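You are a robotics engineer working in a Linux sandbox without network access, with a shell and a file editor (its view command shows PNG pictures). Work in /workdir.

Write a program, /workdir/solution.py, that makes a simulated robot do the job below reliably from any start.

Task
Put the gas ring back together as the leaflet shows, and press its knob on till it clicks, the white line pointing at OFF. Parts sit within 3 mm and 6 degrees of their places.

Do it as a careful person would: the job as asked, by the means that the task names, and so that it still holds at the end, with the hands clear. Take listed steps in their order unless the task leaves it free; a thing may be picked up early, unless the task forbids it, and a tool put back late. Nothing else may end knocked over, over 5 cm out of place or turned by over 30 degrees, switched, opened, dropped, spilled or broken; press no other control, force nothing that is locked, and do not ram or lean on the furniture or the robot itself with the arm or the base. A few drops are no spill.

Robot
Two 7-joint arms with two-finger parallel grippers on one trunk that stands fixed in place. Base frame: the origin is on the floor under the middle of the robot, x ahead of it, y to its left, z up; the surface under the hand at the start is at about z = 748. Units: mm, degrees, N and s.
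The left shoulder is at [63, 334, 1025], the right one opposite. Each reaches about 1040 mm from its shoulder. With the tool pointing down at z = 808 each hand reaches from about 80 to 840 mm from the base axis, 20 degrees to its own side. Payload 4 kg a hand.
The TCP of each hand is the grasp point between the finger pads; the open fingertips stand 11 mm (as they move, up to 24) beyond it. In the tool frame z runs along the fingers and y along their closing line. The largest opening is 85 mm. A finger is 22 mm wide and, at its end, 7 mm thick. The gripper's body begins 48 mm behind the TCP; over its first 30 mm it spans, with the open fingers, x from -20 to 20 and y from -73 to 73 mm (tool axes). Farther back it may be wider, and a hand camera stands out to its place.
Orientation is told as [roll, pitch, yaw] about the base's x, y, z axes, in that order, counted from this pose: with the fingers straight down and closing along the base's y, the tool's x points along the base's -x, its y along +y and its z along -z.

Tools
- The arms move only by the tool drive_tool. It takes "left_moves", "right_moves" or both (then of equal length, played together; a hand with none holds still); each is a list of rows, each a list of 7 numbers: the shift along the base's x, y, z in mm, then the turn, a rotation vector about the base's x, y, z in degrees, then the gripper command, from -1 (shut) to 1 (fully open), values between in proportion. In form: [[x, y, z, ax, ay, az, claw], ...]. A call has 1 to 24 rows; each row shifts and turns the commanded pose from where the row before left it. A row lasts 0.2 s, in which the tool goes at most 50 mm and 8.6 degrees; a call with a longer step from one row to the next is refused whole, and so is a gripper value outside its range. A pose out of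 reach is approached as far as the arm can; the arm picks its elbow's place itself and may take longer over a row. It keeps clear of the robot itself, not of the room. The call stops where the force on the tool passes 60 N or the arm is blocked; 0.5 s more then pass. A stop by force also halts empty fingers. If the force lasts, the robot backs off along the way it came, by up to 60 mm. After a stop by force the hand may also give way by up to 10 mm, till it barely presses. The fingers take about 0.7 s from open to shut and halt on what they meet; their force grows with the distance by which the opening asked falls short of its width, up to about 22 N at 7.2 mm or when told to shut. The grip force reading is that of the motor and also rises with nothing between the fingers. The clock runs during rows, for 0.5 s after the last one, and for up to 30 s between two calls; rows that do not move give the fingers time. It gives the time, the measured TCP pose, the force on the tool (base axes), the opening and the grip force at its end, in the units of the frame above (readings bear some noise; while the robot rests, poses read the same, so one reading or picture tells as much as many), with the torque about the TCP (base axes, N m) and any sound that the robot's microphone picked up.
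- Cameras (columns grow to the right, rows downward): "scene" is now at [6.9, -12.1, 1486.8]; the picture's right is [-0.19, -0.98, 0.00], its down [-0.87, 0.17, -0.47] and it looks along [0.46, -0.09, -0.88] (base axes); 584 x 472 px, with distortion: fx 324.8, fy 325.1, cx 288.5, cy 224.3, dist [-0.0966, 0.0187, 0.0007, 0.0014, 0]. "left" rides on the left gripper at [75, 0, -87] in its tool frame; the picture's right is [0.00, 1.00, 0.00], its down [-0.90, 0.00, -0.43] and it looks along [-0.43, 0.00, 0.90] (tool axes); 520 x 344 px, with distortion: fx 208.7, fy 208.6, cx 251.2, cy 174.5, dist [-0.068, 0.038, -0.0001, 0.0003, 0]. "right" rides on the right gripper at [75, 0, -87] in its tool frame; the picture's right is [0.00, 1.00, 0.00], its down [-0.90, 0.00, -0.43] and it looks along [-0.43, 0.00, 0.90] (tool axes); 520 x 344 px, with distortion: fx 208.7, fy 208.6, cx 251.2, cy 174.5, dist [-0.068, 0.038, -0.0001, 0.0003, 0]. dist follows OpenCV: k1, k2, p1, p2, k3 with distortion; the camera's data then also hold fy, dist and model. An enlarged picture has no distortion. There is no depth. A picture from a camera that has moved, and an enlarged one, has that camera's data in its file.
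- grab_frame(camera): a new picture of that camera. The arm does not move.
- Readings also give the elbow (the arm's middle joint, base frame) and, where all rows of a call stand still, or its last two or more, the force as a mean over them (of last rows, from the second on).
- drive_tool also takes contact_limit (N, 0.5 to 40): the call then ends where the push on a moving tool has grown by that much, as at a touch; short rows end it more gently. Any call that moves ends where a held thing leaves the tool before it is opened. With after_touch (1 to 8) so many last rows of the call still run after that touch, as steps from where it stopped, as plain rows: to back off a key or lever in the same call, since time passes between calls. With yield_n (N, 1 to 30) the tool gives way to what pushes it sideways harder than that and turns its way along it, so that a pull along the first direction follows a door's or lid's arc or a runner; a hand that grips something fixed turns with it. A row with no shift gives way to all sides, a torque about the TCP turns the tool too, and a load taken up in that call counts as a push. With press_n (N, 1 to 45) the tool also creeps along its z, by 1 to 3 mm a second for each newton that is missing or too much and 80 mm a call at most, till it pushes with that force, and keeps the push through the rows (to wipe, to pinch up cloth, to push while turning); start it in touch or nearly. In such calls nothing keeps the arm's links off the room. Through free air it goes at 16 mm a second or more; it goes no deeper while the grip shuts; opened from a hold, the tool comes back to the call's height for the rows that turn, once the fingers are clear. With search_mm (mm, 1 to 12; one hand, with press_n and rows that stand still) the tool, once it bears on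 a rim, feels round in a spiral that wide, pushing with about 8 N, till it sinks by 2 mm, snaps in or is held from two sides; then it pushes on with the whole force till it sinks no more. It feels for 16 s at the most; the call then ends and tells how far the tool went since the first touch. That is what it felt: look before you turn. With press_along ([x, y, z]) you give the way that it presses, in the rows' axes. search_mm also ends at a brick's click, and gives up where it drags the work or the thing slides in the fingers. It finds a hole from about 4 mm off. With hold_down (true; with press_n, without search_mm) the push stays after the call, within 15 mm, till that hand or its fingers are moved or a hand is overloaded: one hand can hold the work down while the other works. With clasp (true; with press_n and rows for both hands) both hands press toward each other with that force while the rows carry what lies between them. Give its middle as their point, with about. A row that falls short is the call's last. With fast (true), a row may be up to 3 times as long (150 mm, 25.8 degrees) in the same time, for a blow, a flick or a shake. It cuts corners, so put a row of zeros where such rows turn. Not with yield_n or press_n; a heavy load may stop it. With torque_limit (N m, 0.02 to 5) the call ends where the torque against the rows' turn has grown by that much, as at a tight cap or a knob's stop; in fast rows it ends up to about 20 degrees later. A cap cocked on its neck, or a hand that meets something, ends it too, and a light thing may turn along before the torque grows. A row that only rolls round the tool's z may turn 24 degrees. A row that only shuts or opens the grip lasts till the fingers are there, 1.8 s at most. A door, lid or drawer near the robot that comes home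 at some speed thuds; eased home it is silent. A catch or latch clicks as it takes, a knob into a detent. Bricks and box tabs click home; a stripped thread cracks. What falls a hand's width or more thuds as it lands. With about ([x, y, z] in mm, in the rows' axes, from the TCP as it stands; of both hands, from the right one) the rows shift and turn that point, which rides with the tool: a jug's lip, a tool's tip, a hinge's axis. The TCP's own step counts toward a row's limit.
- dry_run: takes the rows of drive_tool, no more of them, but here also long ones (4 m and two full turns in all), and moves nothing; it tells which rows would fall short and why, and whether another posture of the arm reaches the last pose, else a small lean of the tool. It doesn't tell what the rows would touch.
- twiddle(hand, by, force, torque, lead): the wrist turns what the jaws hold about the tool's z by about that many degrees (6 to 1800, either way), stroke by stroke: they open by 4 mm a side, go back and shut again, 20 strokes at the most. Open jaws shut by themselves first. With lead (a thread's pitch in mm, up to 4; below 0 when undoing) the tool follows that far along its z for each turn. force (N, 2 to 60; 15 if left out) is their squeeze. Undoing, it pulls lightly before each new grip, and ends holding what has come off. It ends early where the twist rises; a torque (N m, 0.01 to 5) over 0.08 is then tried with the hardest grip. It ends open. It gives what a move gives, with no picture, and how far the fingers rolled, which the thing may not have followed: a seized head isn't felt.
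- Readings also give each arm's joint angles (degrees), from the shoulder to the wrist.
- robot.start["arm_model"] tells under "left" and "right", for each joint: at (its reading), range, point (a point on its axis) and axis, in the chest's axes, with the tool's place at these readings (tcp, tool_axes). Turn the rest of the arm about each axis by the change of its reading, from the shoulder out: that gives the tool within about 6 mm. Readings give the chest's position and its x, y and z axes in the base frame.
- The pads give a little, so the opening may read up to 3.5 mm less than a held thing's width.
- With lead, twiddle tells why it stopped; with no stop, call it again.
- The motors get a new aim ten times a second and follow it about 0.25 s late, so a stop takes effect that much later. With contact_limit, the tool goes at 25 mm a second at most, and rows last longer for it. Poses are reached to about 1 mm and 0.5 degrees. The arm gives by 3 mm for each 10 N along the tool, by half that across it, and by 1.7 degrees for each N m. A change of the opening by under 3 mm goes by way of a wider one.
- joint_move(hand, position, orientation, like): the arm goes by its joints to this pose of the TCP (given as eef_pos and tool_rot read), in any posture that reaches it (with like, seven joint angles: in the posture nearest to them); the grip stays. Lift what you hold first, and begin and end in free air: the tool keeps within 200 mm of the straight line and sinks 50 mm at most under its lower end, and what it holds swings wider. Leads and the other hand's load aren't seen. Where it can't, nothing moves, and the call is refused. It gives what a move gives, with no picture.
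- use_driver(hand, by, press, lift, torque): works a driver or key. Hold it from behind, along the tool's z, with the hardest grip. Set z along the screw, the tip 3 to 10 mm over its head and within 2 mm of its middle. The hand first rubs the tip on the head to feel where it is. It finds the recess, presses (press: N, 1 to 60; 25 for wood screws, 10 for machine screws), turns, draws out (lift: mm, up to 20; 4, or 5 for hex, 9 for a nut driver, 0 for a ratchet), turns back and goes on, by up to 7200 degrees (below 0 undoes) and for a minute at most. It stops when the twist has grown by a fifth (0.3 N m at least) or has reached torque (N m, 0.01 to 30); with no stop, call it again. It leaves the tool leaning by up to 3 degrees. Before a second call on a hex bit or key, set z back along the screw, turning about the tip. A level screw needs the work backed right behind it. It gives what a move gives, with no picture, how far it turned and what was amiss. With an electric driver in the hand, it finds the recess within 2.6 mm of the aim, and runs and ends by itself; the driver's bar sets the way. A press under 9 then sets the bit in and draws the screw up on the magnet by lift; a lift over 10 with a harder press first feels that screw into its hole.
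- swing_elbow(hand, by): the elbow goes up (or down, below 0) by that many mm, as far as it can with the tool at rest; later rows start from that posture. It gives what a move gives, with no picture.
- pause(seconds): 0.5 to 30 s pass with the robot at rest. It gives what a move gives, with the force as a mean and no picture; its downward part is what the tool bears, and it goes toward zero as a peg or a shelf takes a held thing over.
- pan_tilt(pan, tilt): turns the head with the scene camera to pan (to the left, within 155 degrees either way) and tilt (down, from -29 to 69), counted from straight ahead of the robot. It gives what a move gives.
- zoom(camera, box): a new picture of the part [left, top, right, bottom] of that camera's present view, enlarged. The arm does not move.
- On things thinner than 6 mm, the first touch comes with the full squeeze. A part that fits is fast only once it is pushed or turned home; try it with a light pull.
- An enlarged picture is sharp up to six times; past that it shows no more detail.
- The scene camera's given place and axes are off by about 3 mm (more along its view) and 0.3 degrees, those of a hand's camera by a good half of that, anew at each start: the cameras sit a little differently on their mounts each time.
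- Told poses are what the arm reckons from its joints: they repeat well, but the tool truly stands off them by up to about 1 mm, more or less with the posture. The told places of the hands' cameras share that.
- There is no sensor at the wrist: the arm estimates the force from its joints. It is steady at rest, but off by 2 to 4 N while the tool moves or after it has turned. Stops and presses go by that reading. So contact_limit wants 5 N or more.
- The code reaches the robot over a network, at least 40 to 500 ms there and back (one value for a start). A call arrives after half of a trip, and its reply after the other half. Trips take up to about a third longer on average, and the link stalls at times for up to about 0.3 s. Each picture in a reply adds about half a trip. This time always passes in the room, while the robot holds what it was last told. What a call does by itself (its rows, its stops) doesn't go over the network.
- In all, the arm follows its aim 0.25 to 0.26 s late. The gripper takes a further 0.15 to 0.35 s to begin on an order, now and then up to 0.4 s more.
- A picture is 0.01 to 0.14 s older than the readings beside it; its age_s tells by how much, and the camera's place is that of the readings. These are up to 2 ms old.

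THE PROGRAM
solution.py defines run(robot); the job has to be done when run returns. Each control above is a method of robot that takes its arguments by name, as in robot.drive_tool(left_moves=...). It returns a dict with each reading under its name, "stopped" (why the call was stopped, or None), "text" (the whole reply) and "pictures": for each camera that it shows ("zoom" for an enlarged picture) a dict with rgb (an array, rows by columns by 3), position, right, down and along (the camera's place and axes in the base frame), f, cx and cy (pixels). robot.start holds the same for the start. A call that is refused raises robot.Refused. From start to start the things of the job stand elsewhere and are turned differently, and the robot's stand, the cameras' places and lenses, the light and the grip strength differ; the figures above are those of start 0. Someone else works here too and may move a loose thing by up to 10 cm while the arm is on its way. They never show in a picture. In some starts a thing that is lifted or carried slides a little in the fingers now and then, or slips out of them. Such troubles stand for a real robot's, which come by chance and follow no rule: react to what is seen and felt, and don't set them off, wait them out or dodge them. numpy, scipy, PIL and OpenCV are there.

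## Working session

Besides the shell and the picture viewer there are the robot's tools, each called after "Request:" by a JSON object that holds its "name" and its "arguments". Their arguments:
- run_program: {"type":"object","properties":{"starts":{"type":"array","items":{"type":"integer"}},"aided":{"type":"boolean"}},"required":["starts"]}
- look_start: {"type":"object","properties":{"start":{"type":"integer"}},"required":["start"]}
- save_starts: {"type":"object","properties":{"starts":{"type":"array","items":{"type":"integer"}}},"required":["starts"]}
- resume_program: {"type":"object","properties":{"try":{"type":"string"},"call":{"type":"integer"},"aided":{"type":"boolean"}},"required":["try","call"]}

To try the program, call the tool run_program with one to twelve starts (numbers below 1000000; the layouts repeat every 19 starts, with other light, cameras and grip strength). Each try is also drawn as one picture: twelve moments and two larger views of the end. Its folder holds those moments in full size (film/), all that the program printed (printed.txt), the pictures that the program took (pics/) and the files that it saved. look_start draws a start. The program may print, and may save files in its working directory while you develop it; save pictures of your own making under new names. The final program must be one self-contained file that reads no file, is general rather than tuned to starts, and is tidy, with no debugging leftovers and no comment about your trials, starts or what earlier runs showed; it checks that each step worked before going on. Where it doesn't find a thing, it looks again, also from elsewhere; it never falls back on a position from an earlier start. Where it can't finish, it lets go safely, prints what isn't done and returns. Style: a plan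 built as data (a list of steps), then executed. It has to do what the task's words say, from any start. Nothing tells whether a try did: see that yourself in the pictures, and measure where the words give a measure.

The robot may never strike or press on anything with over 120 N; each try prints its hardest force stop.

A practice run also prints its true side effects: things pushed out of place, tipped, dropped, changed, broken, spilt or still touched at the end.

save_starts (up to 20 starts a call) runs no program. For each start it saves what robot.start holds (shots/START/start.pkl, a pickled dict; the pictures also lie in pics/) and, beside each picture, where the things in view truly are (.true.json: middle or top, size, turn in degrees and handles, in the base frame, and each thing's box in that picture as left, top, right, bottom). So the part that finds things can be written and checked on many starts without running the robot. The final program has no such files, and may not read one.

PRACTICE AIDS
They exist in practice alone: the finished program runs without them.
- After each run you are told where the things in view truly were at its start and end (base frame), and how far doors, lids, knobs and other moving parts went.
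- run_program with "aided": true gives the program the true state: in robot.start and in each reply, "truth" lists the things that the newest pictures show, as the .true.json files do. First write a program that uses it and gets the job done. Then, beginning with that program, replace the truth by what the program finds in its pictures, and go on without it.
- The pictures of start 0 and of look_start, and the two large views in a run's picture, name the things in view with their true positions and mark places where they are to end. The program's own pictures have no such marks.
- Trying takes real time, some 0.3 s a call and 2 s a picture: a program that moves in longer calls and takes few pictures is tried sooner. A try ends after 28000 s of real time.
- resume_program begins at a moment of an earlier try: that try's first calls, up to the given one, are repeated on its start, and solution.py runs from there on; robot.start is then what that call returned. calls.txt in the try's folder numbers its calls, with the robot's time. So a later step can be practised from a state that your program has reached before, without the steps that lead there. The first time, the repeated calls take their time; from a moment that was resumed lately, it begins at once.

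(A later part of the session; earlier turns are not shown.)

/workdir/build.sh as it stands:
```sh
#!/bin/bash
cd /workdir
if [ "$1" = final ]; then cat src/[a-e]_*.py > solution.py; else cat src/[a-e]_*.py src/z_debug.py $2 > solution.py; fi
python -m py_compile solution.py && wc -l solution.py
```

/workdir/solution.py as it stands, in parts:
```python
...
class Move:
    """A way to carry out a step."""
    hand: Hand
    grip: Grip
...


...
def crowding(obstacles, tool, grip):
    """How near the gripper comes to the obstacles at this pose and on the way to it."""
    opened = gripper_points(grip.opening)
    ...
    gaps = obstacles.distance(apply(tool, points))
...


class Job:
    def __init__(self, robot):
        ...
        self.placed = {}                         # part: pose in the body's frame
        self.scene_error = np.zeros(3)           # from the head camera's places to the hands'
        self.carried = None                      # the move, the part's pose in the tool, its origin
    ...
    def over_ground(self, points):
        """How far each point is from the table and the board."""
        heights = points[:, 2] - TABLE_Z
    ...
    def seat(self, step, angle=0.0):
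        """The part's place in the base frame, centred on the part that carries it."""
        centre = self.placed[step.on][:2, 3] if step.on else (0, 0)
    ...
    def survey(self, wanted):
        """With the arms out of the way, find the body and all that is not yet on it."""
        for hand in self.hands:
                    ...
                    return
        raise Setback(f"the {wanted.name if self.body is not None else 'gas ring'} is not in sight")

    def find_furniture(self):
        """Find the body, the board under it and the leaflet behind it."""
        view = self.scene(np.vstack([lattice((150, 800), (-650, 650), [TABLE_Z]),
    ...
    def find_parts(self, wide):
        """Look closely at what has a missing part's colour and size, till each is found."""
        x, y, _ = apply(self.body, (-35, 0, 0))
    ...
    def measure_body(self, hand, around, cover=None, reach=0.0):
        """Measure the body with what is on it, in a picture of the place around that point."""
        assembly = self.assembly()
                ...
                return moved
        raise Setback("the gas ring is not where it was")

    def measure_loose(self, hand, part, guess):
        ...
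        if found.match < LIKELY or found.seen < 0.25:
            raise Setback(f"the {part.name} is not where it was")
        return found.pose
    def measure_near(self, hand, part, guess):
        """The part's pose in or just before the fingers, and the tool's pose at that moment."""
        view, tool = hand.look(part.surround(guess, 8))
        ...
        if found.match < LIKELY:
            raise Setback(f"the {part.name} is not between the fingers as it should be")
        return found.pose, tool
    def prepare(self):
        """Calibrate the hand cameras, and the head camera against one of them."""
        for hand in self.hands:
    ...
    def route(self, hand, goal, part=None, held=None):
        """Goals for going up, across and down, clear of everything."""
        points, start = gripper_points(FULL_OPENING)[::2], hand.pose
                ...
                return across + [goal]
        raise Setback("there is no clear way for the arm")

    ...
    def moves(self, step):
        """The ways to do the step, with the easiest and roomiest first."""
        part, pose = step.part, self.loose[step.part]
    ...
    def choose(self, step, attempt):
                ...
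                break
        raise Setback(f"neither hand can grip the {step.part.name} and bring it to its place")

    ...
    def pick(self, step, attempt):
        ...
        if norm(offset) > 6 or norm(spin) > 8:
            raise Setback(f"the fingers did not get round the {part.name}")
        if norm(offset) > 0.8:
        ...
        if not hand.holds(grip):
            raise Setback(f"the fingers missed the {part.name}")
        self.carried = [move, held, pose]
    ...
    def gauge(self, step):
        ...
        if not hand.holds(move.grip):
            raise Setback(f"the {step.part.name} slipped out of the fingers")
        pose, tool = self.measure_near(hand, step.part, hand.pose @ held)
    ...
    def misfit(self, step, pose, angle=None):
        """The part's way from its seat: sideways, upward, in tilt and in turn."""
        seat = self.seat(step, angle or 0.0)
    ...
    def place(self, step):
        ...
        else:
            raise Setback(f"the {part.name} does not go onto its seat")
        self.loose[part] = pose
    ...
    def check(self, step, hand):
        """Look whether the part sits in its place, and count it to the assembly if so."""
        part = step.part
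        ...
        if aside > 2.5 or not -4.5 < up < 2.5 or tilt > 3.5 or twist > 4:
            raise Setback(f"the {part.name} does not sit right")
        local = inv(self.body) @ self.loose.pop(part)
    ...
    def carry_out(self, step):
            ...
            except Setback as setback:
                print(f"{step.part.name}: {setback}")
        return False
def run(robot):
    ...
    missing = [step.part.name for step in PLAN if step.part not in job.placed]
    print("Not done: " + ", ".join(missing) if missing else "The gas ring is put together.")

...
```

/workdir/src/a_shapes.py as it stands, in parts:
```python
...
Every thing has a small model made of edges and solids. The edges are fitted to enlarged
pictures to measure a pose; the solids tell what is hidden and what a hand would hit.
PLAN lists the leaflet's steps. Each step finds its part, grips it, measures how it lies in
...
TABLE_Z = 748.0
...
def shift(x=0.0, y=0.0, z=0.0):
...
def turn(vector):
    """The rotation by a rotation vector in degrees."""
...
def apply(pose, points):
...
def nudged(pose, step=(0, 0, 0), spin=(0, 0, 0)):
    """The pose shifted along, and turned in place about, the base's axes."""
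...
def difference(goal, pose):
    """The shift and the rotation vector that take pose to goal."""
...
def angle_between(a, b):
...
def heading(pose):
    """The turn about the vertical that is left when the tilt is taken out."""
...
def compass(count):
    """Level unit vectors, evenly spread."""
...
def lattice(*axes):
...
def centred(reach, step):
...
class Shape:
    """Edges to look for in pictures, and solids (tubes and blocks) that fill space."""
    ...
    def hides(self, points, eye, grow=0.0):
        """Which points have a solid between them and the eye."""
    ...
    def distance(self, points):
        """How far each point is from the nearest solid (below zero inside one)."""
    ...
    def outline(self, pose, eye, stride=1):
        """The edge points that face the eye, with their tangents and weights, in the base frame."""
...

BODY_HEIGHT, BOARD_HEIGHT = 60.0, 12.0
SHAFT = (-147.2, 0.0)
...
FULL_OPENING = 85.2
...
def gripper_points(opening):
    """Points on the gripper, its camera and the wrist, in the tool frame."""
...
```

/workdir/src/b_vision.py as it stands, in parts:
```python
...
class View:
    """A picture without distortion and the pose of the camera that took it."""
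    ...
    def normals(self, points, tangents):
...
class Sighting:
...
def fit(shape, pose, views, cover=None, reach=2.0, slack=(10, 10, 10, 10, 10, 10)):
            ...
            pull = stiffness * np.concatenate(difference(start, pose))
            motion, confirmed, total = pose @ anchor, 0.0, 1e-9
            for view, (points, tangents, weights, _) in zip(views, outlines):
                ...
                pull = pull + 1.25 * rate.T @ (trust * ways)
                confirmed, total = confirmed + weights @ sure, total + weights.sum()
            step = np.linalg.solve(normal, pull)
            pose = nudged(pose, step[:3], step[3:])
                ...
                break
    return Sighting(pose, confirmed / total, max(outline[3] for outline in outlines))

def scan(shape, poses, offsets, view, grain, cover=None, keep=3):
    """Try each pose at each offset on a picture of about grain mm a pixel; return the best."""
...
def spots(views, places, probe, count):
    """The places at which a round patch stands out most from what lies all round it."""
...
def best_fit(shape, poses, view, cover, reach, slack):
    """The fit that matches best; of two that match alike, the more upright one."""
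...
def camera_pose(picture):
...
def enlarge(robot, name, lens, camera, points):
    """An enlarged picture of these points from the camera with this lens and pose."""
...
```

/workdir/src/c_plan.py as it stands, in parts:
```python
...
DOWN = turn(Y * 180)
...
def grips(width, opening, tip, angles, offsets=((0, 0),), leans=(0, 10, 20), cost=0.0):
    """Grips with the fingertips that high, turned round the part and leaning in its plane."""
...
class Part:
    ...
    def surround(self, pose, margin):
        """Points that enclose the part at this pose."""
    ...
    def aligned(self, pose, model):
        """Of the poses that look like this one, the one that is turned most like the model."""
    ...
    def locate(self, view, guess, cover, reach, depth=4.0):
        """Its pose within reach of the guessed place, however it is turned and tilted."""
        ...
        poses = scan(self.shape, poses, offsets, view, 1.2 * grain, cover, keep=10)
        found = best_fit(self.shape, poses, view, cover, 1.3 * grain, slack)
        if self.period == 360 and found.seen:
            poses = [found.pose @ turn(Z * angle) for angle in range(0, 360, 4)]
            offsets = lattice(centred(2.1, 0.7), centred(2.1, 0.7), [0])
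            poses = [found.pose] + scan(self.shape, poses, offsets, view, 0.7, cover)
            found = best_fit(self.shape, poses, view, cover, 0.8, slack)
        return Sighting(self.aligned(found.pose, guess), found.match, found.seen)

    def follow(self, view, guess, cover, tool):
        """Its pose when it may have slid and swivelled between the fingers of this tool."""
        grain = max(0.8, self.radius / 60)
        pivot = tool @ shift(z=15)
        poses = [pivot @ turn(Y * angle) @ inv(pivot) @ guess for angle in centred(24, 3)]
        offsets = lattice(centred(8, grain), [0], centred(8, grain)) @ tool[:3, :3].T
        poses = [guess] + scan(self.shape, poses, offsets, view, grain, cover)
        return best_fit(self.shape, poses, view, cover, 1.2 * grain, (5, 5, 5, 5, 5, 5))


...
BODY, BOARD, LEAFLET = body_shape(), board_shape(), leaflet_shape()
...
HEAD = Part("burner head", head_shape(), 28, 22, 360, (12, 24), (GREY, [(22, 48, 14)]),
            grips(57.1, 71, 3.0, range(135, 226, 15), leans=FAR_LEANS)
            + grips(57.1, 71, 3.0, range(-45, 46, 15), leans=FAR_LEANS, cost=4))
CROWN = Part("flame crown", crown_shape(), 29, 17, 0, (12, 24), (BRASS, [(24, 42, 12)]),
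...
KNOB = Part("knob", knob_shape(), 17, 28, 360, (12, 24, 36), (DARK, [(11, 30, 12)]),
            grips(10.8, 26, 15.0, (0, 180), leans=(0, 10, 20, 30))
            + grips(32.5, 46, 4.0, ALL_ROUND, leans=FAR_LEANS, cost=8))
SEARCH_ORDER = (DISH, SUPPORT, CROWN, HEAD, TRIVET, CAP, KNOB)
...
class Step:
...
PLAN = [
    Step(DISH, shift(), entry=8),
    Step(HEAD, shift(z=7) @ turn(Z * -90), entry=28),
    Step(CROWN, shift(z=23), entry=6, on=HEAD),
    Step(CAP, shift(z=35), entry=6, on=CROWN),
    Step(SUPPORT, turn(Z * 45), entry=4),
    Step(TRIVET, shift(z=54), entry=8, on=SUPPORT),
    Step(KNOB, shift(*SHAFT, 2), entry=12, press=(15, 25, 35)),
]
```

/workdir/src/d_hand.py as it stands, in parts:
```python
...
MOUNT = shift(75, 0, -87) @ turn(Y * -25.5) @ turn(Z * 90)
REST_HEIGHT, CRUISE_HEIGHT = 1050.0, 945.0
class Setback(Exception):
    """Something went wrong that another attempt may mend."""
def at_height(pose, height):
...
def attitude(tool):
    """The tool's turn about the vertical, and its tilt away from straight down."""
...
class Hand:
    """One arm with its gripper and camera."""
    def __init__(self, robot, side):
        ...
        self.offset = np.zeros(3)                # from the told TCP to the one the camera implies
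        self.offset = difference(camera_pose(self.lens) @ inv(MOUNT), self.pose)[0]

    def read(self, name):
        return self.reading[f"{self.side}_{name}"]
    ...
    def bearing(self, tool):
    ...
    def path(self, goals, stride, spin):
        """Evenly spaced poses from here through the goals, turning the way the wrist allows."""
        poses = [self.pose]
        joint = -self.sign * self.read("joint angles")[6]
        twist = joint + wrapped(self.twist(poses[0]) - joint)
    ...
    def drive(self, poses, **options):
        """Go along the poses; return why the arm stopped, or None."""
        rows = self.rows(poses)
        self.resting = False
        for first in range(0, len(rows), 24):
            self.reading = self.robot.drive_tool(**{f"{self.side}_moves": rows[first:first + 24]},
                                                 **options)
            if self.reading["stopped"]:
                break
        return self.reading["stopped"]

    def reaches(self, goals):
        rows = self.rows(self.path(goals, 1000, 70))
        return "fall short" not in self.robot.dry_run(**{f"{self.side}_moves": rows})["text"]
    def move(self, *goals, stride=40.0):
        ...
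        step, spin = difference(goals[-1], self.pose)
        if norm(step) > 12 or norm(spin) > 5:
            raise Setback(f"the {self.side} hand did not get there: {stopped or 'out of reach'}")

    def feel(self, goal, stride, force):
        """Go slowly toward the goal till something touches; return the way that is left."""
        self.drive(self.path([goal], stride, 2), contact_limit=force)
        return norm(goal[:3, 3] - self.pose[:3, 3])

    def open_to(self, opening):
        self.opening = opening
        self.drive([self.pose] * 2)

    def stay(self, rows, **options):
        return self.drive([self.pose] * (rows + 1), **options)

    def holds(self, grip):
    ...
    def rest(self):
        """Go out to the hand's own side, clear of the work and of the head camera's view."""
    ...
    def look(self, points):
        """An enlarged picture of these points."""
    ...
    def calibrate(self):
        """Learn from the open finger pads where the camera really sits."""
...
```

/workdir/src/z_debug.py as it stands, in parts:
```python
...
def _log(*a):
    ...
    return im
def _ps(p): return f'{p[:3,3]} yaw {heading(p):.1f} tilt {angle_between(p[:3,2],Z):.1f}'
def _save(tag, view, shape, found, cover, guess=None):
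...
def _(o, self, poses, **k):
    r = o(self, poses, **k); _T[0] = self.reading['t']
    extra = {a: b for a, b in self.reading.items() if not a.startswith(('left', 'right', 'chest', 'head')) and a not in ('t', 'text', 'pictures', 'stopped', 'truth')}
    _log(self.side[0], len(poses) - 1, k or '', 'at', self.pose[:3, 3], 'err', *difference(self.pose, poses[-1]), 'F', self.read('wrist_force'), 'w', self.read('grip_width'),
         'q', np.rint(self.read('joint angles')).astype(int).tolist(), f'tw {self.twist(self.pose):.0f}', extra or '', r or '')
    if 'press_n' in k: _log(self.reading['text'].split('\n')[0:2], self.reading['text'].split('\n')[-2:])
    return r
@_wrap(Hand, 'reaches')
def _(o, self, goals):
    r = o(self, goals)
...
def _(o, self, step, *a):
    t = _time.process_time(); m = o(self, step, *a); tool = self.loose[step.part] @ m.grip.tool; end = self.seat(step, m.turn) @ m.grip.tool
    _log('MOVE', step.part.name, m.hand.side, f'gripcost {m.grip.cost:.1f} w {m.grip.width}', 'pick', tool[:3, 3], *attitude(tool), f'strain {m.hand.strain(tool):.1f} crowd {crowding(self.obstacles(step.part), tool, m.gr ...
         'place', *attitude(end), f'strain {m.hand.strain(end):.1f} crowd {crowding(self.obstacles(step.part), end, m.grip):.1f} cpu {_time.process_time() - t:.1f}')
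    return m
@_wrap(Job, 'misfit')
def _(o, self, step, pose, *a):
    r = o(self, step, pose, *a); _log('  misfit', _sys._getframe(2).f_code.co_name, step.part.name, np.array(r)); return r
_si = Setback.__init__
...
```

View /tmp/m.jpg

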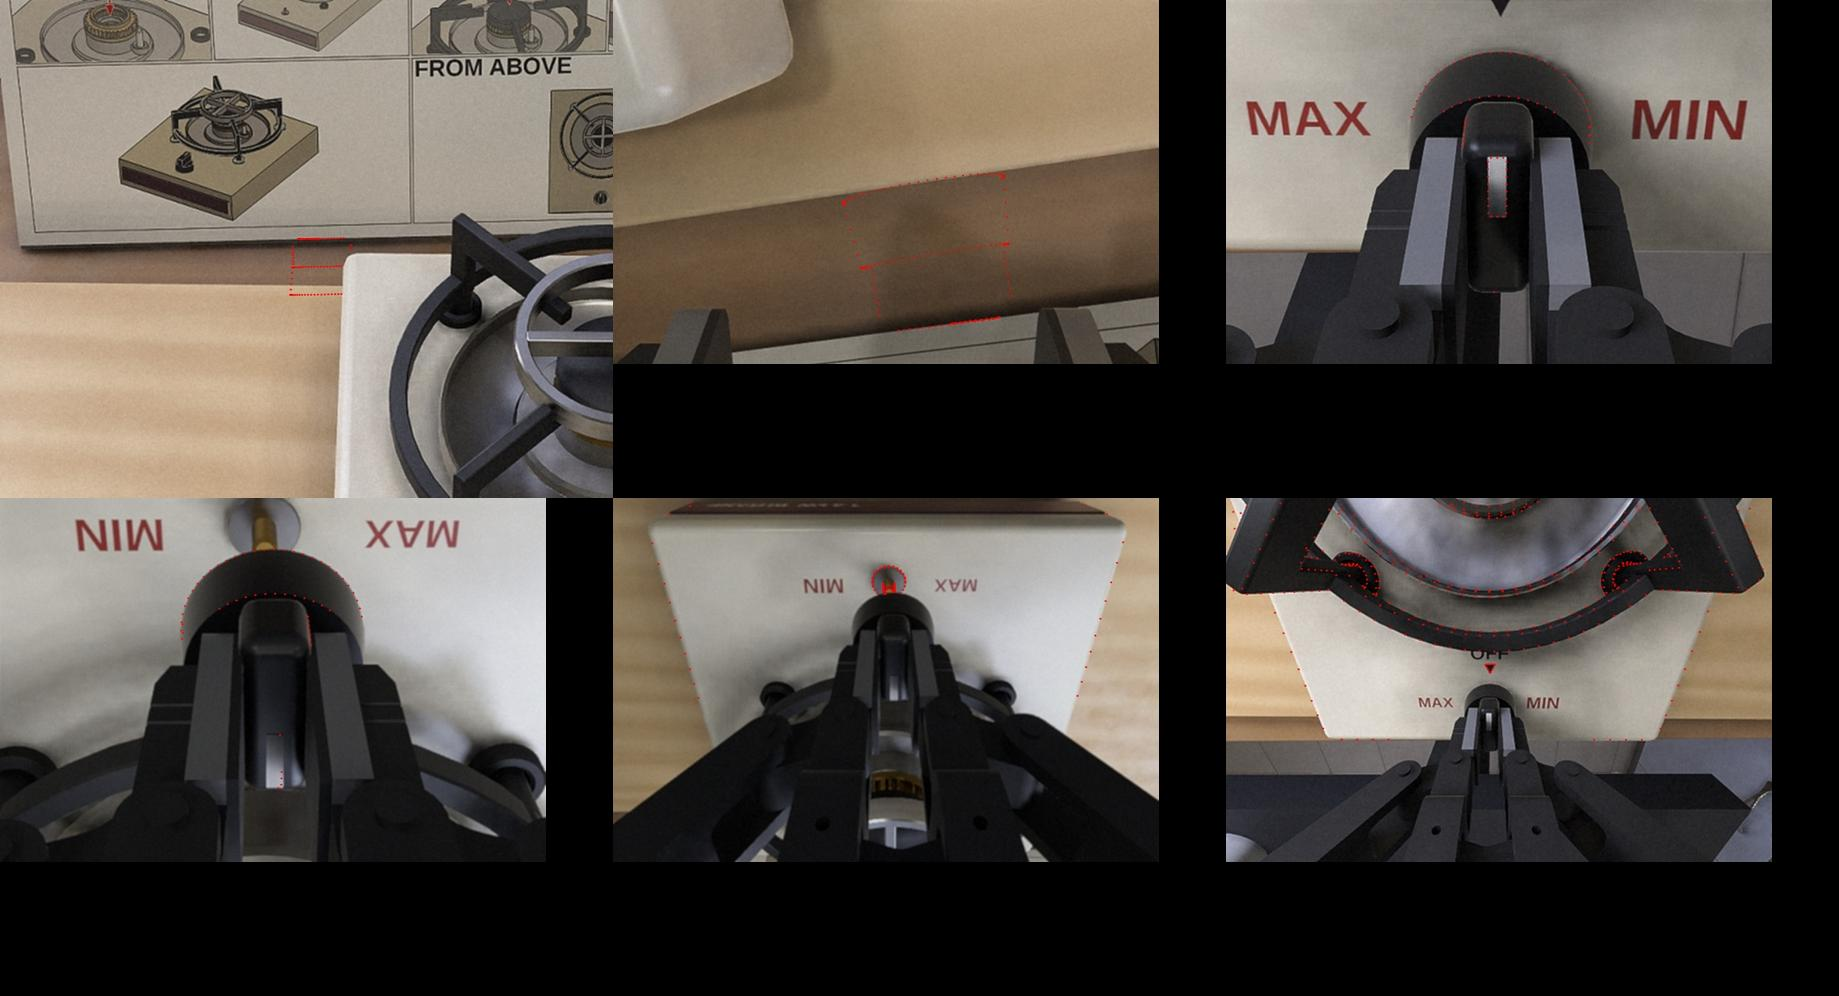

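```bash
cd /workdir && python - <<'E'
def sub(p, *pairs):
    s=open(p).read()
    for a,b in pairs:
        assert s.count(a)==1,(p,a,s.count(a))
        s=s.replace(a,b)
    open(p,'w').write(s)
sub('src/a_shapes.py',("BODY_HEIGHT, BOARD_HEIGHT = 60.0, 12.0","BODY_HEIGHT, BOARD_HEIGHT = 61.0, 12.0"))
sub('src/b_vision.py',
("motion, confirmed, total = pose @ anchor, 0.0, 1e-9","motion, confirmed, total = pose @ anchor, np.zeros((2, 2)), 1e-3 * np.eye(2)"),
("                confirmed, total = confirmed + weights @ sure, total + weights.sum()\n",
 "                confirmed += normals.T * (weights * sure) @ normals\n                total += normals.T * weights @ normals\n"),
("    return Sighting(pose, confirmed / total, max(outline[3] for outline in outlines))",
 "    match = np.sqrt(abs(np.linalg.det(confirmed) / np.linalg.det(total)))   # both ways count alike\n    return Sighting(pose, match, max(outline[3] for outline in outlines))"))
sub('src/c_plan.py',
("""        found = best_fit(self.shape, poses, view, cover, 1.3 * grain, slack)
        if self.period == 360 and found.seen:
            poses = [found.pose @ turn(Z * angle) for angle in range(0, 360, 4)]
            offsets = lattice(centred(2.1, 0.7), centred(2.1, 0.7), [0])
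            poses = [found.pose] + scan(self.shape, poses, offsets, view, 0.7, cover)
            found = best_fit(self.shape, poses, view, cover, 0.8, slack)
        return Sighting(self.aligned(found.pose, guess), found.match, found.seen)
""","""        found = best_fit(self.shape, poses, view, cover, 1.3 * grain, slack)
        found = self.spun(view, found, cover, 180, slack)
        return Sighting(self.aligned(found.pose, guess), found.match, found.seen)

    def spun(self, view, found, cover, reach, slack):
        \"\"\"The sighting with the best of the turns about the part's own axis.\"\"\"
        if self.period < 360 or not found.seen:
            return found
        poses = [found.pose @ turn(Z * angle) for angle in centred(reach, 3)]
        offsets = lattice(centred(2.1, 0.7), centred(2.1, 0.7), [0])
        poses = [found.pose] + scan(self.shape, poses, offsets, view, 0.7, cover)
        return best_fit(self.shape, poses, view, cover, 0.8, slack)
"""),
("""        poses = [pivot @ turn(Y * angle) @ inv(pivot) @ guess for angle in centred(24, 3)]
        offsets = lattice(centred(8, grain), [0], centred(8, grain)) @ tool[:3, :3].T
        poses = [guess] + scan(self.shape, poses, offsets, view, grain, cover)
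        return best_fit(self.shape, poses, view, cover, 1.2 * grain, (5, 5, 5, 5, 5, 5))
""","""        poses = [pivot @ turn(Y * swivel) @ turn(Z * roll) @ inv(pivot) @ guess
                 for swivel, roll in product(centred(36, 3), centred(6, 3) if self.radius > 40 else [0])]
        offsets = lattice(centred(10, grain), [0], centred(10, grain)) @ tool[:3, :3].T
        poses = [guess] + scan(self.shape, poses, offsets, view, grain, cover, keep=4)
        found = best_fit(self.shape, poses, view, cover, 1.2 * grain, (5,) * 6)
        return self.spun(view, found, cover, 36, (5,) * 6)
"""),
("grips(57.1, 71, 3.0, range(135","grips(56.0, 71, 3.0, range(135"),("grips(57.1, 71, 3.0, range(-45","grips(56.0, 71, 3.0, range(-45"),
("grips(10.8, 26, 15.0, (0, 180), leans=(0, 10, 20, 30))","grips(10.8, 26, 15.0, [180], leans=(0, 10, 20, 30))\n            + grips(10.8, 26, 15.0, [0], leans=(0, 10, 20, 30), cost=1)"),
("Step(HEAD, shift(z=7) @ turn(Z * -90), entry=28)","Step(HEAD, shift(z=8.2) @ turn(Z * -90), entry=27)"),
("shift(z=23), entry=6","shift(z=23.7), entry=6"),("shift(z=35), entry=6","shift(z=35.7), entry=6"),
("shift(z=54), entry=8","shift(z=54.3), entry=8"),("press=(15, 25, 35)","press=(20, 30, 40)"))
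sub('src/d_hand.py',
("""        self.offset = difference(camera_pose(self.lens) @ inv(MOUNT), self.pose)[0]
""","""        self.offset = difference(camera_pose(self.lens) @ inv(MOUNT), self.pose)[0]
        self.aim = self.pose                     # the commanded pose, from which rows count
"""),
("        poses = [self.pose]\n","        poses = [self.aim]\n"),
("""            if self.reading["stopped"]:
                break
        return""","""            if self.reading["stopped"]:
                break
        step, spin = difference(self.pose, poses[-1])
        lost = self.reading["stopped"] or norm(step) > 4 or norm(spin) > 2
        self.aim = self.pose if lost else nudged(poses[-1], 0.2 * step, 0.2 * spin)
        return"""),
("""        if norm(step) > 12 or norm(spin) > 5:
            raise""","""        if stopped or norm(step) > 12 or norm(spin) > 5:
            raise"""),
("""        self.drive(self.path([goal], stride, 2), contact_limit=force)
        return norm(goal[:3, 3] - self.pose[:3, 3])
""","""        poses = self.path([goal], stride, 2)
        way = difference(goal, poses[0])[0]
        stopped = self.drive(poses, contact_limit=force)
        left = np.clip(difference(goal, self.pose)[0] @ way / (way @ way + 1e-9), 0, 1)
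        if stopped and "on the row's line" in stopped:
            self.aim = nudged(goal, -left * way, left * difference(poses[0], goal)[1])
        return left * norm(way)
"""),
("""        self.drive([self.pose] * 2)

    def stay(self, rows, **options):
        return self.drive([self.pose] * (rows + 1), **options)
""","""        self.drive([self.aim] * 2)
"""),
("""            if self.reading["stopped"]:
                break
        step""","""            self.heard += self.reading.get("heard") or ""
            if self.reading["stopped"]:
                break
        step"""),
("        self.resting = False\n        for first","        self.resting, self.heard = False, \"\"\n        for first"),
)
E
cat > src/e_job.py <<'E'
# ------------------------------------------------------------------------------------- job

BODY_TOP = TABLE_Z + BOARD_HEIGHT + BODY_HEIGHT
SURE, LIKELY = 0.5, 0.38                         # how well edges must match
APPROACH, ATTEMPTS = 60.0, 6


@dataclass(frozen=True, eq=False)
class Move:
    """A way to carry out a step."""
    hand: Hand
    grip: Grip
    turn: float          # which of the part's like-looking turns it gets on the seat


@dataclass
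class Load:
    """A part in the fingers."""
    part: Part
    move: Move
    held: np.ndarray     # its pose in the tool frame
    source: np.ndarray   # the tool's pose when it was gripped


def backed(tool, way=APPROACH):
    return tool @ shift(z=-way)


def crowding(obstacles, tool, grip):
    """How near the gripper comes to the obstacles at this pose and on the way to it."""
    opened = gripper_points(grip.opening)
    points = np.vstack([gripper_points(grip.width), opened, opened[::3] - 25 * Z])
    gaps = obstacles.distance(apply(tool, points))
    near = np.maximum(1 - gaps / 10, 0) ** 2
    return np.inf if gaps.min() < 0.7 else 0.15 * near.sum() + 3 * near.max()


class Job:
    def __init__(self, robot):
        self.robot = robot
        self.hands = [Hand(robot, "left"), Hand(robot, "right")]
        self.body = self.board = self.leaflet = None
        self.loose = {}                          # part: pose in the base frame
        self.placed = {}                         # part: pose in the body's frame
        self.hints = {}                          # part: where it was last seen or let go
        self.scene_error = np.zeros(3)           # from the head camera's places to the hands'
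        self.prepared = False
        self.load = None

    # ------------------------------------------------------------------------- the world

    def assembly(self):
        return Shape((BODY, np.eye(4)), *[(part.shape, pose) for part, pose in self.placed.items()])

    def obstacles(self, but=None):
        things = [(part.shape, pose) for part, pose in self.loose.items() if part is not but]
        if self.leaflet is not None:
            things.append((LEAFLET, self.leaflet))
        return Shape((self.assembly(), self.body), *things)

    def over_ground(self, points):
        """How far each point is from the table and the board."""
        heights = points[:, 2] - TABLE_Z
        if self.board is None:
            return heights
        return np.minimum(heights, BOARD.distance(apply(inv(self.board), points)))

    def grounded(self, part, pose, way):
        """The pose moved a little along that way, so that the part rests on the ground."""
        for depth in centred(14, 0.5):
            lowered = nudged(pose, way * depth / -way[2])
            if self.over_ground(apply(lowered, part.shape.edges[:, :3])).min() < 0.6:
                return lowered
        return pose

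    def seat(self, step, angle=0.0):
        """The part's place in the base frame, centred on the part that carries it."""
        centre = self.placed[step.on][:2, 3] if step.on else (0, 0)
        return self.body @ shift(*centre) @ step.seat @ turn(Z * angle)

    # ------------------------------------------------------------------ the head camera

    def scene(self, points):
        camera = nudged(camera_pose(self.lens), self.scene_error)
        picture = enlarge(self.robot, "scene", self.lens, camera, points)
        return View(picture["rgb"], nudged(camera_pose(picture), self.scene_error), picture["f"],
                    (picture["cx"], picture["cy"]))

    def survey(self, wanted):
        """With the arms out of the way, find the body and all that is not yet on it."""
        for hand in self.hands:
            hand.rest()
        self.hints.update(self.loose)
        self.loose = {}
        for pan, tilt in ((0, 58), (-25, 52), (25, 52), (0, 68)):
            self.robot.pan_tilt(pan=pan, tilt=tilt)
            self.lens = self.robot.grab_frame(camera="scene")["pictures"]["scene"]
            if self.find_furniture():
                self.find_parts(wide=pan != 0)
                if wanted in self.loose:
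                    return
        raise Setback(f"the {wanted.name if self.body is not None else 'gas ring'} is not in sight")

    def find_furniture(self):
        """Find the body, the board under it and the leaflet behind it."""
        view = self.scene(np.vstack([lattice((150, 800), (-650, 650), [TABLE_Z]),
                                     lattice([1000], (-400, 400), [1020])]))

        def search(shape, middle, turns, reach, grain, cover=None):
            offsets = lattice(*[centred(way, 1.3 * grain) for way in reach], [0])
            poses = scan(shape, [middle @ turn(Z * angle) for angle in turns], offsets, view, grain,
                         cover, keep=6)
            found = best_fit(shape, poses, view, cover, grain, (10, 10, 0.1, 0.1, 0.1, 5))
            return found.pose if found.match > LIKELY and found.seen > 0.3 else None

        body = search(self.assembly(), shift(520, 0, BODY_TOP), range(0, 360, 4), (240, 330), 5)
        if body is None:
            return False
        self.body, cover = at_height(body, BODY_TOP), Shape((self.assembly(), body))
        x, y, _ = apply(body, (-35, 0, 0))
        board = search(BOARD, shift(x, y, TABLE_Z + BOARD_HEIGHT), centred(20, 1), (150, 150), 5, cover)
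        self.board = self.board if board is None else at_height(board, TABLE_Z + BOARD_HEIGHT)
        leaflet = search(LEAFLET, shift(x + 240, y, TABLE_Z), centred(30, 2), (160, 240), 7, cover)
        self.leaflet = self.leaflet if leaflet is None else leaflet
        return True

    def find_parts(self, wide):
        """Look closely at what has a missing part's colour and size, till each is found."""
        x, y, _ = apply(self.body, (-35, 0, 0))
        depth, length = (330, 750) if wide else (260, 560)
        tiles = [self.scene(lattice((x - depth, x + depth), (y + side - 260, y + side + 260), [TABLE_Z]))
                 for side in np.linspace(260 - length, length - 260, 4 if wide else 3)]
        places = lattice(x + centred(depth, 5), y + centred(length, 5), [TABLE_Z + 9])
        on_body = BODY.distance(apply(inv(self.body), places + 30 * Z)) < 0
        places[on_body, 2] = BODY_TOP + 4
        for part in SEARCH_ORDER:
            if part in self.placed or part in self.loose:
                continue
            cover = self.obstacles()
            candidates = np.reshape(spots(tiles, places, part.probe, 25), (-1, 3))
            hidden = cover.hides(candidates + Z * 12, tiles[0].eye, 5 * (part.radius < 40))
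            guesses = [shift(*place) for place in candidates[~hidden][:4]]
            guesses[:0] = [self.hints[part]] if part in self.hints else []
            best = Sighting(None, LIKELY, 0)
            for guess in guesses:
                view = self.scene(part.surround(guess, 30))
                found = part.locate(view, guess, cover, 13)
                if found.match > best.match and found.seen > 0.3:
                    best = found
                if best.match > SURE:
                    break
            if best.pose is not None:
                self.loose[part] = self.grounded(part, best.pose, best.pose[:3, 3] - tiles[0].eye)

    # ----------------------------------------------------------------- the hand cameras

    def measure_body(self, hand, around, cover=None, reach=0.0):
        """Measure the body with what is on it, in a picture of the place around that point."""
        assembly = self.assembly()
        points = apply(self.body, np.vstack([compass(12) * 112, compass(8) * 45 + around]))
        view, _ = hand.look(points)
        for way, turns, grain in ((reach, [0], 2.0), (130, centred(36, 2), 3.5)):
            offsets = lattice(centred(way, grain), centred(way, grain), [0])
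            poses = [self.body] + scan(assembly, [self.body @ turn(Z * angle) for angle in turns],
                                       offsets, view, grain, cover, keep=2 * (way > 0))
            found = best_fit(assembly, poses, view, cover, 0.7 * grain, (8, 8, 3, 0.3, 0.3, 3))
            if found.match > LIKELY and found.seen > 0.025:
                moved = norm(difference(found.pose, self.body)[0])
                self.body = found.pose
                return moved
        raise Setback("the gas ring is not where it was")

    def measure_loose(self, hand, part, guess):
        view, _ = hand.look(part.surround(guess, 22))
        found = part.locate(view, guess, self.obstacles(part), 14, depth=8)
        if found.match < LIKELY or found.seen < 0.25:
            raise Setback(f"the {part.name} is not where it was")
        return found.pose

    def measure_near(self, hand, part, guess):
        """The part's pose in or just before the fingers, and the tool's pose at that moment."""
        view, tool = hand.look(part.surround(guess, 10))
        found = part.follow(view, guess, self.obstacles(part), tool)
        if found.match < LIKELY:
            raise Setback(f"the {part.name} is not between the fingers as it should be")
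        return found.pose, tool

    def prepare(self):
        """Calibrate the hand cameras, and the head camera against one of them."""
        for hand in self.hands:
            if hand.mount is MOUNT:
                hand.calibrate()
        over = shift(*apply(self.body, (-40, 0, 0))[:2], CRUISE_HEIGHT)
        hand = min(self.hands, key=lambda h: norm(over[:3, 3] - h.shoulder + (0, 100 * -h.sign, 0)))
        hand.move(*self.route(hand, over @ turn(Z * (180 + hand.bearing(over @ DOWN))) @ DOWN))
        before = self.body
        if self.measure_body(hand, (*SHAFT, 0), reach=16) < 16:
            error = difference(self.body, before)[0] * (1, 1, 0)
            self.scene_error = self.scene_error + error
            self.loose = {part: nudged(pose, error) for part, pose in self.loose.items()}
            self.board, self.leaflet = (pose if pose is None else nudged(pose, error)
                                        for pose in (self.board, self.leaflet))
        self.prepared = True

    # ------------------------------------------------------------------------- planning

    def route(self, hand, goal, load=None):
        """Goals for going up, across and down, clear of everything."""
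        points, start = gripper_points(FULL_OPENING)[::2], hand.aim
        lowest = max(goal[2, 3], start[2, 3] + 30 if load else CRUISE_HEIGHT)
        if load:
            points = np.vstack([points, apply(load.held, load.part.shape.edges[::3, :3])])
        obstacles = self.obstacles()
        for rise, back in sorted(product(range(0, 181, 15), (0, 60, 120)), key=sum):
            first = at_height(start, max(lowest + rise, start[2, 3]))
            across = [first, at_height(goal, lowest + rise)]
            if back:
                across[1:1] = [nudged(pose, -X * back) for pose in across]
            poses = [pose for pose in hand.path(across, 25, 12) if pose[2, 3] > lowest + rise - 0.1]
            if all(obstacles.distance(apply(pose, points)).min() > 14 for pose in poses):
                return across + [goal]
        raise Setback("there is no clear way for the arm")

    def hover(self, step, height):
        """The tool's pose with the held part that high over its seat."""
        return nudged(self.seat(step, self.load.move.turn), Z * height) @ inv(self.load.held)

    def moves(self, step, failed):
        """The ways to do the step, with the easiest and roomiest first."""
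        part = step.part
        pose = self.grounded(part, self.loose[part], -Z)
        obstacles = self.obstacles(part)
        turns = np.arange(0, 360, part.period or 15)

        def effort(hand, grip):
            tool = pose @ grip.tool
            step, spin = difference(backed(tool), hand.aim)
            return (grip.cost + max(hand.strain(tool), hand.strain(backed(tool)))
                    + min((norm(step) + norm(spin)) / 40, 1)
                    + sum(1.5 for other, before in failed
                          if other is hand and norm(difference(tool, before)[1]) < 25))

        picks = [(effort(hand, grip), hand, grip) for hand, grip in product(self.hands, part.grips)]
        found, bound = [], np.inf
        for cost, hand, grip in sorted(picks, key=lambda pick: pick[0]):
            if cost >= bound or len(found) > 300:
                break
            tool = pose @ grip.tool
            if self.over_ground(apply(tool, gripper_points(grip.width))).min() < 0.5:
                continue
            cost += crowding(obstacles, tool, grip)
            seats = [(hand.strain(backed(self.seat(step, angle) @ grip.tool, 45)), angle) for angle in turns]
            for strain, angle in sorted(seats)[:8]:
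                if cost + strain < bound:
                    total = cost + strain + crowding(obstacles, self.seat(step, angle) @ grip.tool, grip)
                    found += [(total, Move(hand, grip, angle))] * bool(total < np.inf)
                    bound = min(bound, total + 6)
        return [move for _, move in sorted(found, key=lambda entry: entry[0])]

    def choose(self, step, failed):
        """The best move that the arm can really make."""
        tried = []
        for move in self.moves(step, failed):
            tool = self.loose[step.part] @ move.grip.tool
            if any(hand is move.hand and norm(difference(tool, other)[1]) < 14 for hand, other in tried):
                continue
            tried.append((move.hand, tool))
            for hand in self.hands:
                if hand is not move.hand:
                    hand.rest()
            end = self.seat(step, move.turn) @ move.grip.tool
            top = end[2, 3] + 50
            goals = self.route(move.hand, backed(tool)) + [tool, at_height(tool, top), at_height(end, top), end]
            if move.hand.reaches(goals):
                return move
            if len(tried) > 25:
                break
        raise Setback(f"neither hand can grip the {step.part.name} and bring it to its place")

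    # --------------------------------------------------------------------------- acting

    def pick(self, step, failed):
        part = step.part
        for _ in range(4):
            move, expected = self.choose(step, failed), self.loose[part]
            hand, grip = move.hand, move.grip
            goal = backed(expected @ grip.tool)
            hand.opening = grip.opening
            near = norm(difference(goal, hand.pose)[0]) < 30 and norm(difference(goal, hand.pose)[1]) < 30
            hand.move(*([goal] if near else self.route(hand, goal)))
            self.loose[part] = self.measure_loose(hand, part, expected)
            offset, spin = difference(self.loose[part], expected)
            if norm(offset) < 9 and norm(spin) < 7:
                break
        goal = self.loose[part] @ grip.tool
        failed.append((hand, goal))
        hand.move(backed(goal, 35), stride=15)
        for _ in range(3):
            if hand.feel(goal, 4, 10) < 2.5:
                break
        pose, tool = self.measure_near(hand, part, self.loose[part])
        self.loose[part] = pose
        offset, spin = difference(pose @ grip.tool, tool)
        if norm(offset) > 6 or norm(spin) > 8:
            raise Setback(f"the fingers did not get round the {part.name}")
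        if norm(offset) > 1.0:
            hand.feel(nudged(hand.aim, difference(pose @ grip.tool, hand.aim)[0]), 2, 10)
        held = inv(hand.pose) @ pose
        hand.open_to(0)
        if not hand.holds(grip):
            raise Setback(f"the fingers missed the {part.name}")
        self.load = Load(part, move, held, hand.aim)
        self.hints[part] = self.loose.pop(part)

    def gauge(self, step):
        """Measure the held part and the body; return how far the part is from its seat."""
        load, hand = self.load, self.load.move.hand
        if not hand.holds(load.move.grip):
            raise Setback(f"the {step.part.name} slipped out of the fingers")
        pose, tool = self.measure_near(hand, step.part, hand.pose @ load.held)
        load.held = inv(tool) @ pose
        self.measure_body(hand, step.seat[:3, 3], Shape((step.part.shape, pose)))
        return self.misfit(step, pose)

    def misfit(self, step, pose):
        """The part's way from its seat: sideways, upward, in tilt and in turn."""
        seat = self.seat(step)
        local = inv(seat) @ step.part.aligned(pose, seat)
        return norm(local[:2, 3]), local[2, 3], angle_between(local[:3, 2], Z), abs(heading(local))

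    def line_up(self, step):
        """Bring the held part right over its seat."""
        hand, grip = self.load.move.hand, self.load.move.grip
        for height in (7, 5, 3.5, 2.5):
            if angle_between(inv(self.load.held)[:3, 2], grip.tool[:3, 2]) > 16:
                raise Setback(f"the {step.part.name} has swivelled in the fingers")
            hand.move(self.hover(step, step.entry + height), stride=10)
            aside, _, tilt, twist = self.gauge(step)
            if aside < 0.6 and tilt < 1.2 and twist < 0.5 * 98 / (step.part.radius + 40):
                return

    def lower(self, step, height):
        """Lower the held part till it touches; return whether it got that near to its seat."""
        hand, before = self.load.move.hand, np.inf
        for _ in range(3):
            left = hand.feel(self.hover(step, height), 1.5, 8)
            if left < 3 or left > before - 2 or self.gauge(step)[2] > 4:
                break
            before = left
        return left < 3

    def press_home(self, step):
        """Press the held part on, harder each time, till it clicks."""
        hand = self.load.move.hand
        for force in step.press:
            hand.feel(self.hover(step, -0.55 * force), 1.2, force)
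            if hand.heard:
                return True
        return False

    def place(self, step):
        hand, part = self.load.move.hand, step.part
        hand.move(nudged(hand.aim, 20 * Z), stride=7)
        high = self.hover(step, max(step.entry + 18, 48 - step.seat[2, 3]))
        hand.move(*self.route(hand, high, self.load), stride=25)
        self.gauge(step)
        for _ in range(4):
            self.line_up(step)
            if step.press:
                home = self.lower(step, 4) and self.press_home(step)
            else:
                home = self.lower(step, -0.8)
            aside, up, tilt, _ = self.gauge(step)
            if home and aside < 2 and up < 2 and tilt < 3.5:
                return self.let_go()
            hand.move(nudged(hand.aim, Z * (step.entry + 8 - up)), stride=5)
            self.gauge(step)
        raise Setback(f"the {part.name} does not go onto its seat")

    def let_go(self):
        load, hand = self.load, self.load.move.hand
        self.loose[load.part], self.load = hand.pose @ load.held, None
        hand.open_to(load.move.grip.opening)
        hand.move(backed(hand.aim, 12), stride=4)
        hand.move(backed(hand.aim, 35), stride=12)

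    def check(self, step, hand):
        """Look whether the part sits in its place, and count it to the assembly if so."""
        part = step.part
        pose = self.loose[part] = self.measure_near(hand, part, self.loose[part])[0]
        self.measure_body(hand, step.seat[:3, 3], Shape((part.shape, pose)))
        aside, up, tilt, twist = self.misfit(step, pose)
        if aside > 2.5 or not -4.5 < up < 2.2 or tilt > 3.5 or twist > 4:
            raise Setback(f"the {part.name} does not sit right")
        local = inv(self.body) @ self.loose.pop(part)
        self.placed[part] = shift(*local[:2, 3], step.seat[2, 3]) @ turn(Z * heading(local))

    def put_back(self):
        """Set a part that is still held down where it came from."""
        if self.load:
            hand = self.load.move.hand
            if hand.holds(self.load.move.grip):
                hand.move(*self.route(hand, nudged(self.load.source, 30 * Z), self.load), stride=25)
                hand.feel(self.load.source, 2, 8)
                self.let_go()
            self.load = None

    def carry_out(self, step):
        failed = []
        for attempt in range(ATTEMPTS):
            try:
                if attempt or step.part not in self.loose:
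                    self.put_back()
                    self.survey(step.part)
                if not self.prepared:
                    self.prepare()
                self.pick(step, failed)
                hand = self.load.move.hand
                self.place(step)
                self.check(step, hand)
                return True
            except Setback as setback:
                print(f"{step.part.name}: {setback}")
        return False


def run(robot):
    job = Job(robot)
    for step in PLAN:
        if not job.carry_out(step):
            break
    try:
        job.put_back()
        for hand in job.hands:
            hand.rest()
    except Setback as setback:
        print(setback)
    missing = [step.part.name for step in PLAN if step.part not in job.placed]
    print("Not done: " + ", ".join(missing) if missing else "The gas ring is put together.")
E
python - <<'E'
p='/workdir/src/z_debug.py'; s=open(p).read()
s=s.replace("""    if 'press_n' in k: _log(self.reading['text'].split('\\n')[0:2], self.reading['text'].split('\\n')[-2:])\n""","")
s=s.replace("if not a.startswith(('left', 'right', 'chest', 'head'))","if not a.startswith(('left', 'right', 'chest', 'head ', 'stopped'))")
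s=s.replace("extra or '', r or '')","f\"elb {self.read('elbow')[2]:.0f}\", extra or '', (r or '')[:70])")
s=s.replace("def _(o, self, step, pose, *a):\n    r = o(self, step, pose, *a); _log('  misfit', _sys._getframe(2).f_code.co_name,","def _(o, self, step, pose, *a):\n    r = o(self, step, pose, *a); _log('  misfit', _sys._getframe(2).f_code.co_name, _sys._getframe(3).f_code.co_name,")
s=s.replace("*attitude(tool), f'strain","*_att(tool), f'strain").replace("*attitude(end)","*_att(end)")
s=s.replace("def _ps(p)","def _att(t): return round(attitude(t)[0]), np.rint(attitude(t)[1][:2])\ndef _ps(p)")
open(p,'w').write(s)
E
./build.sh
```

```text
1450 solution.py
```

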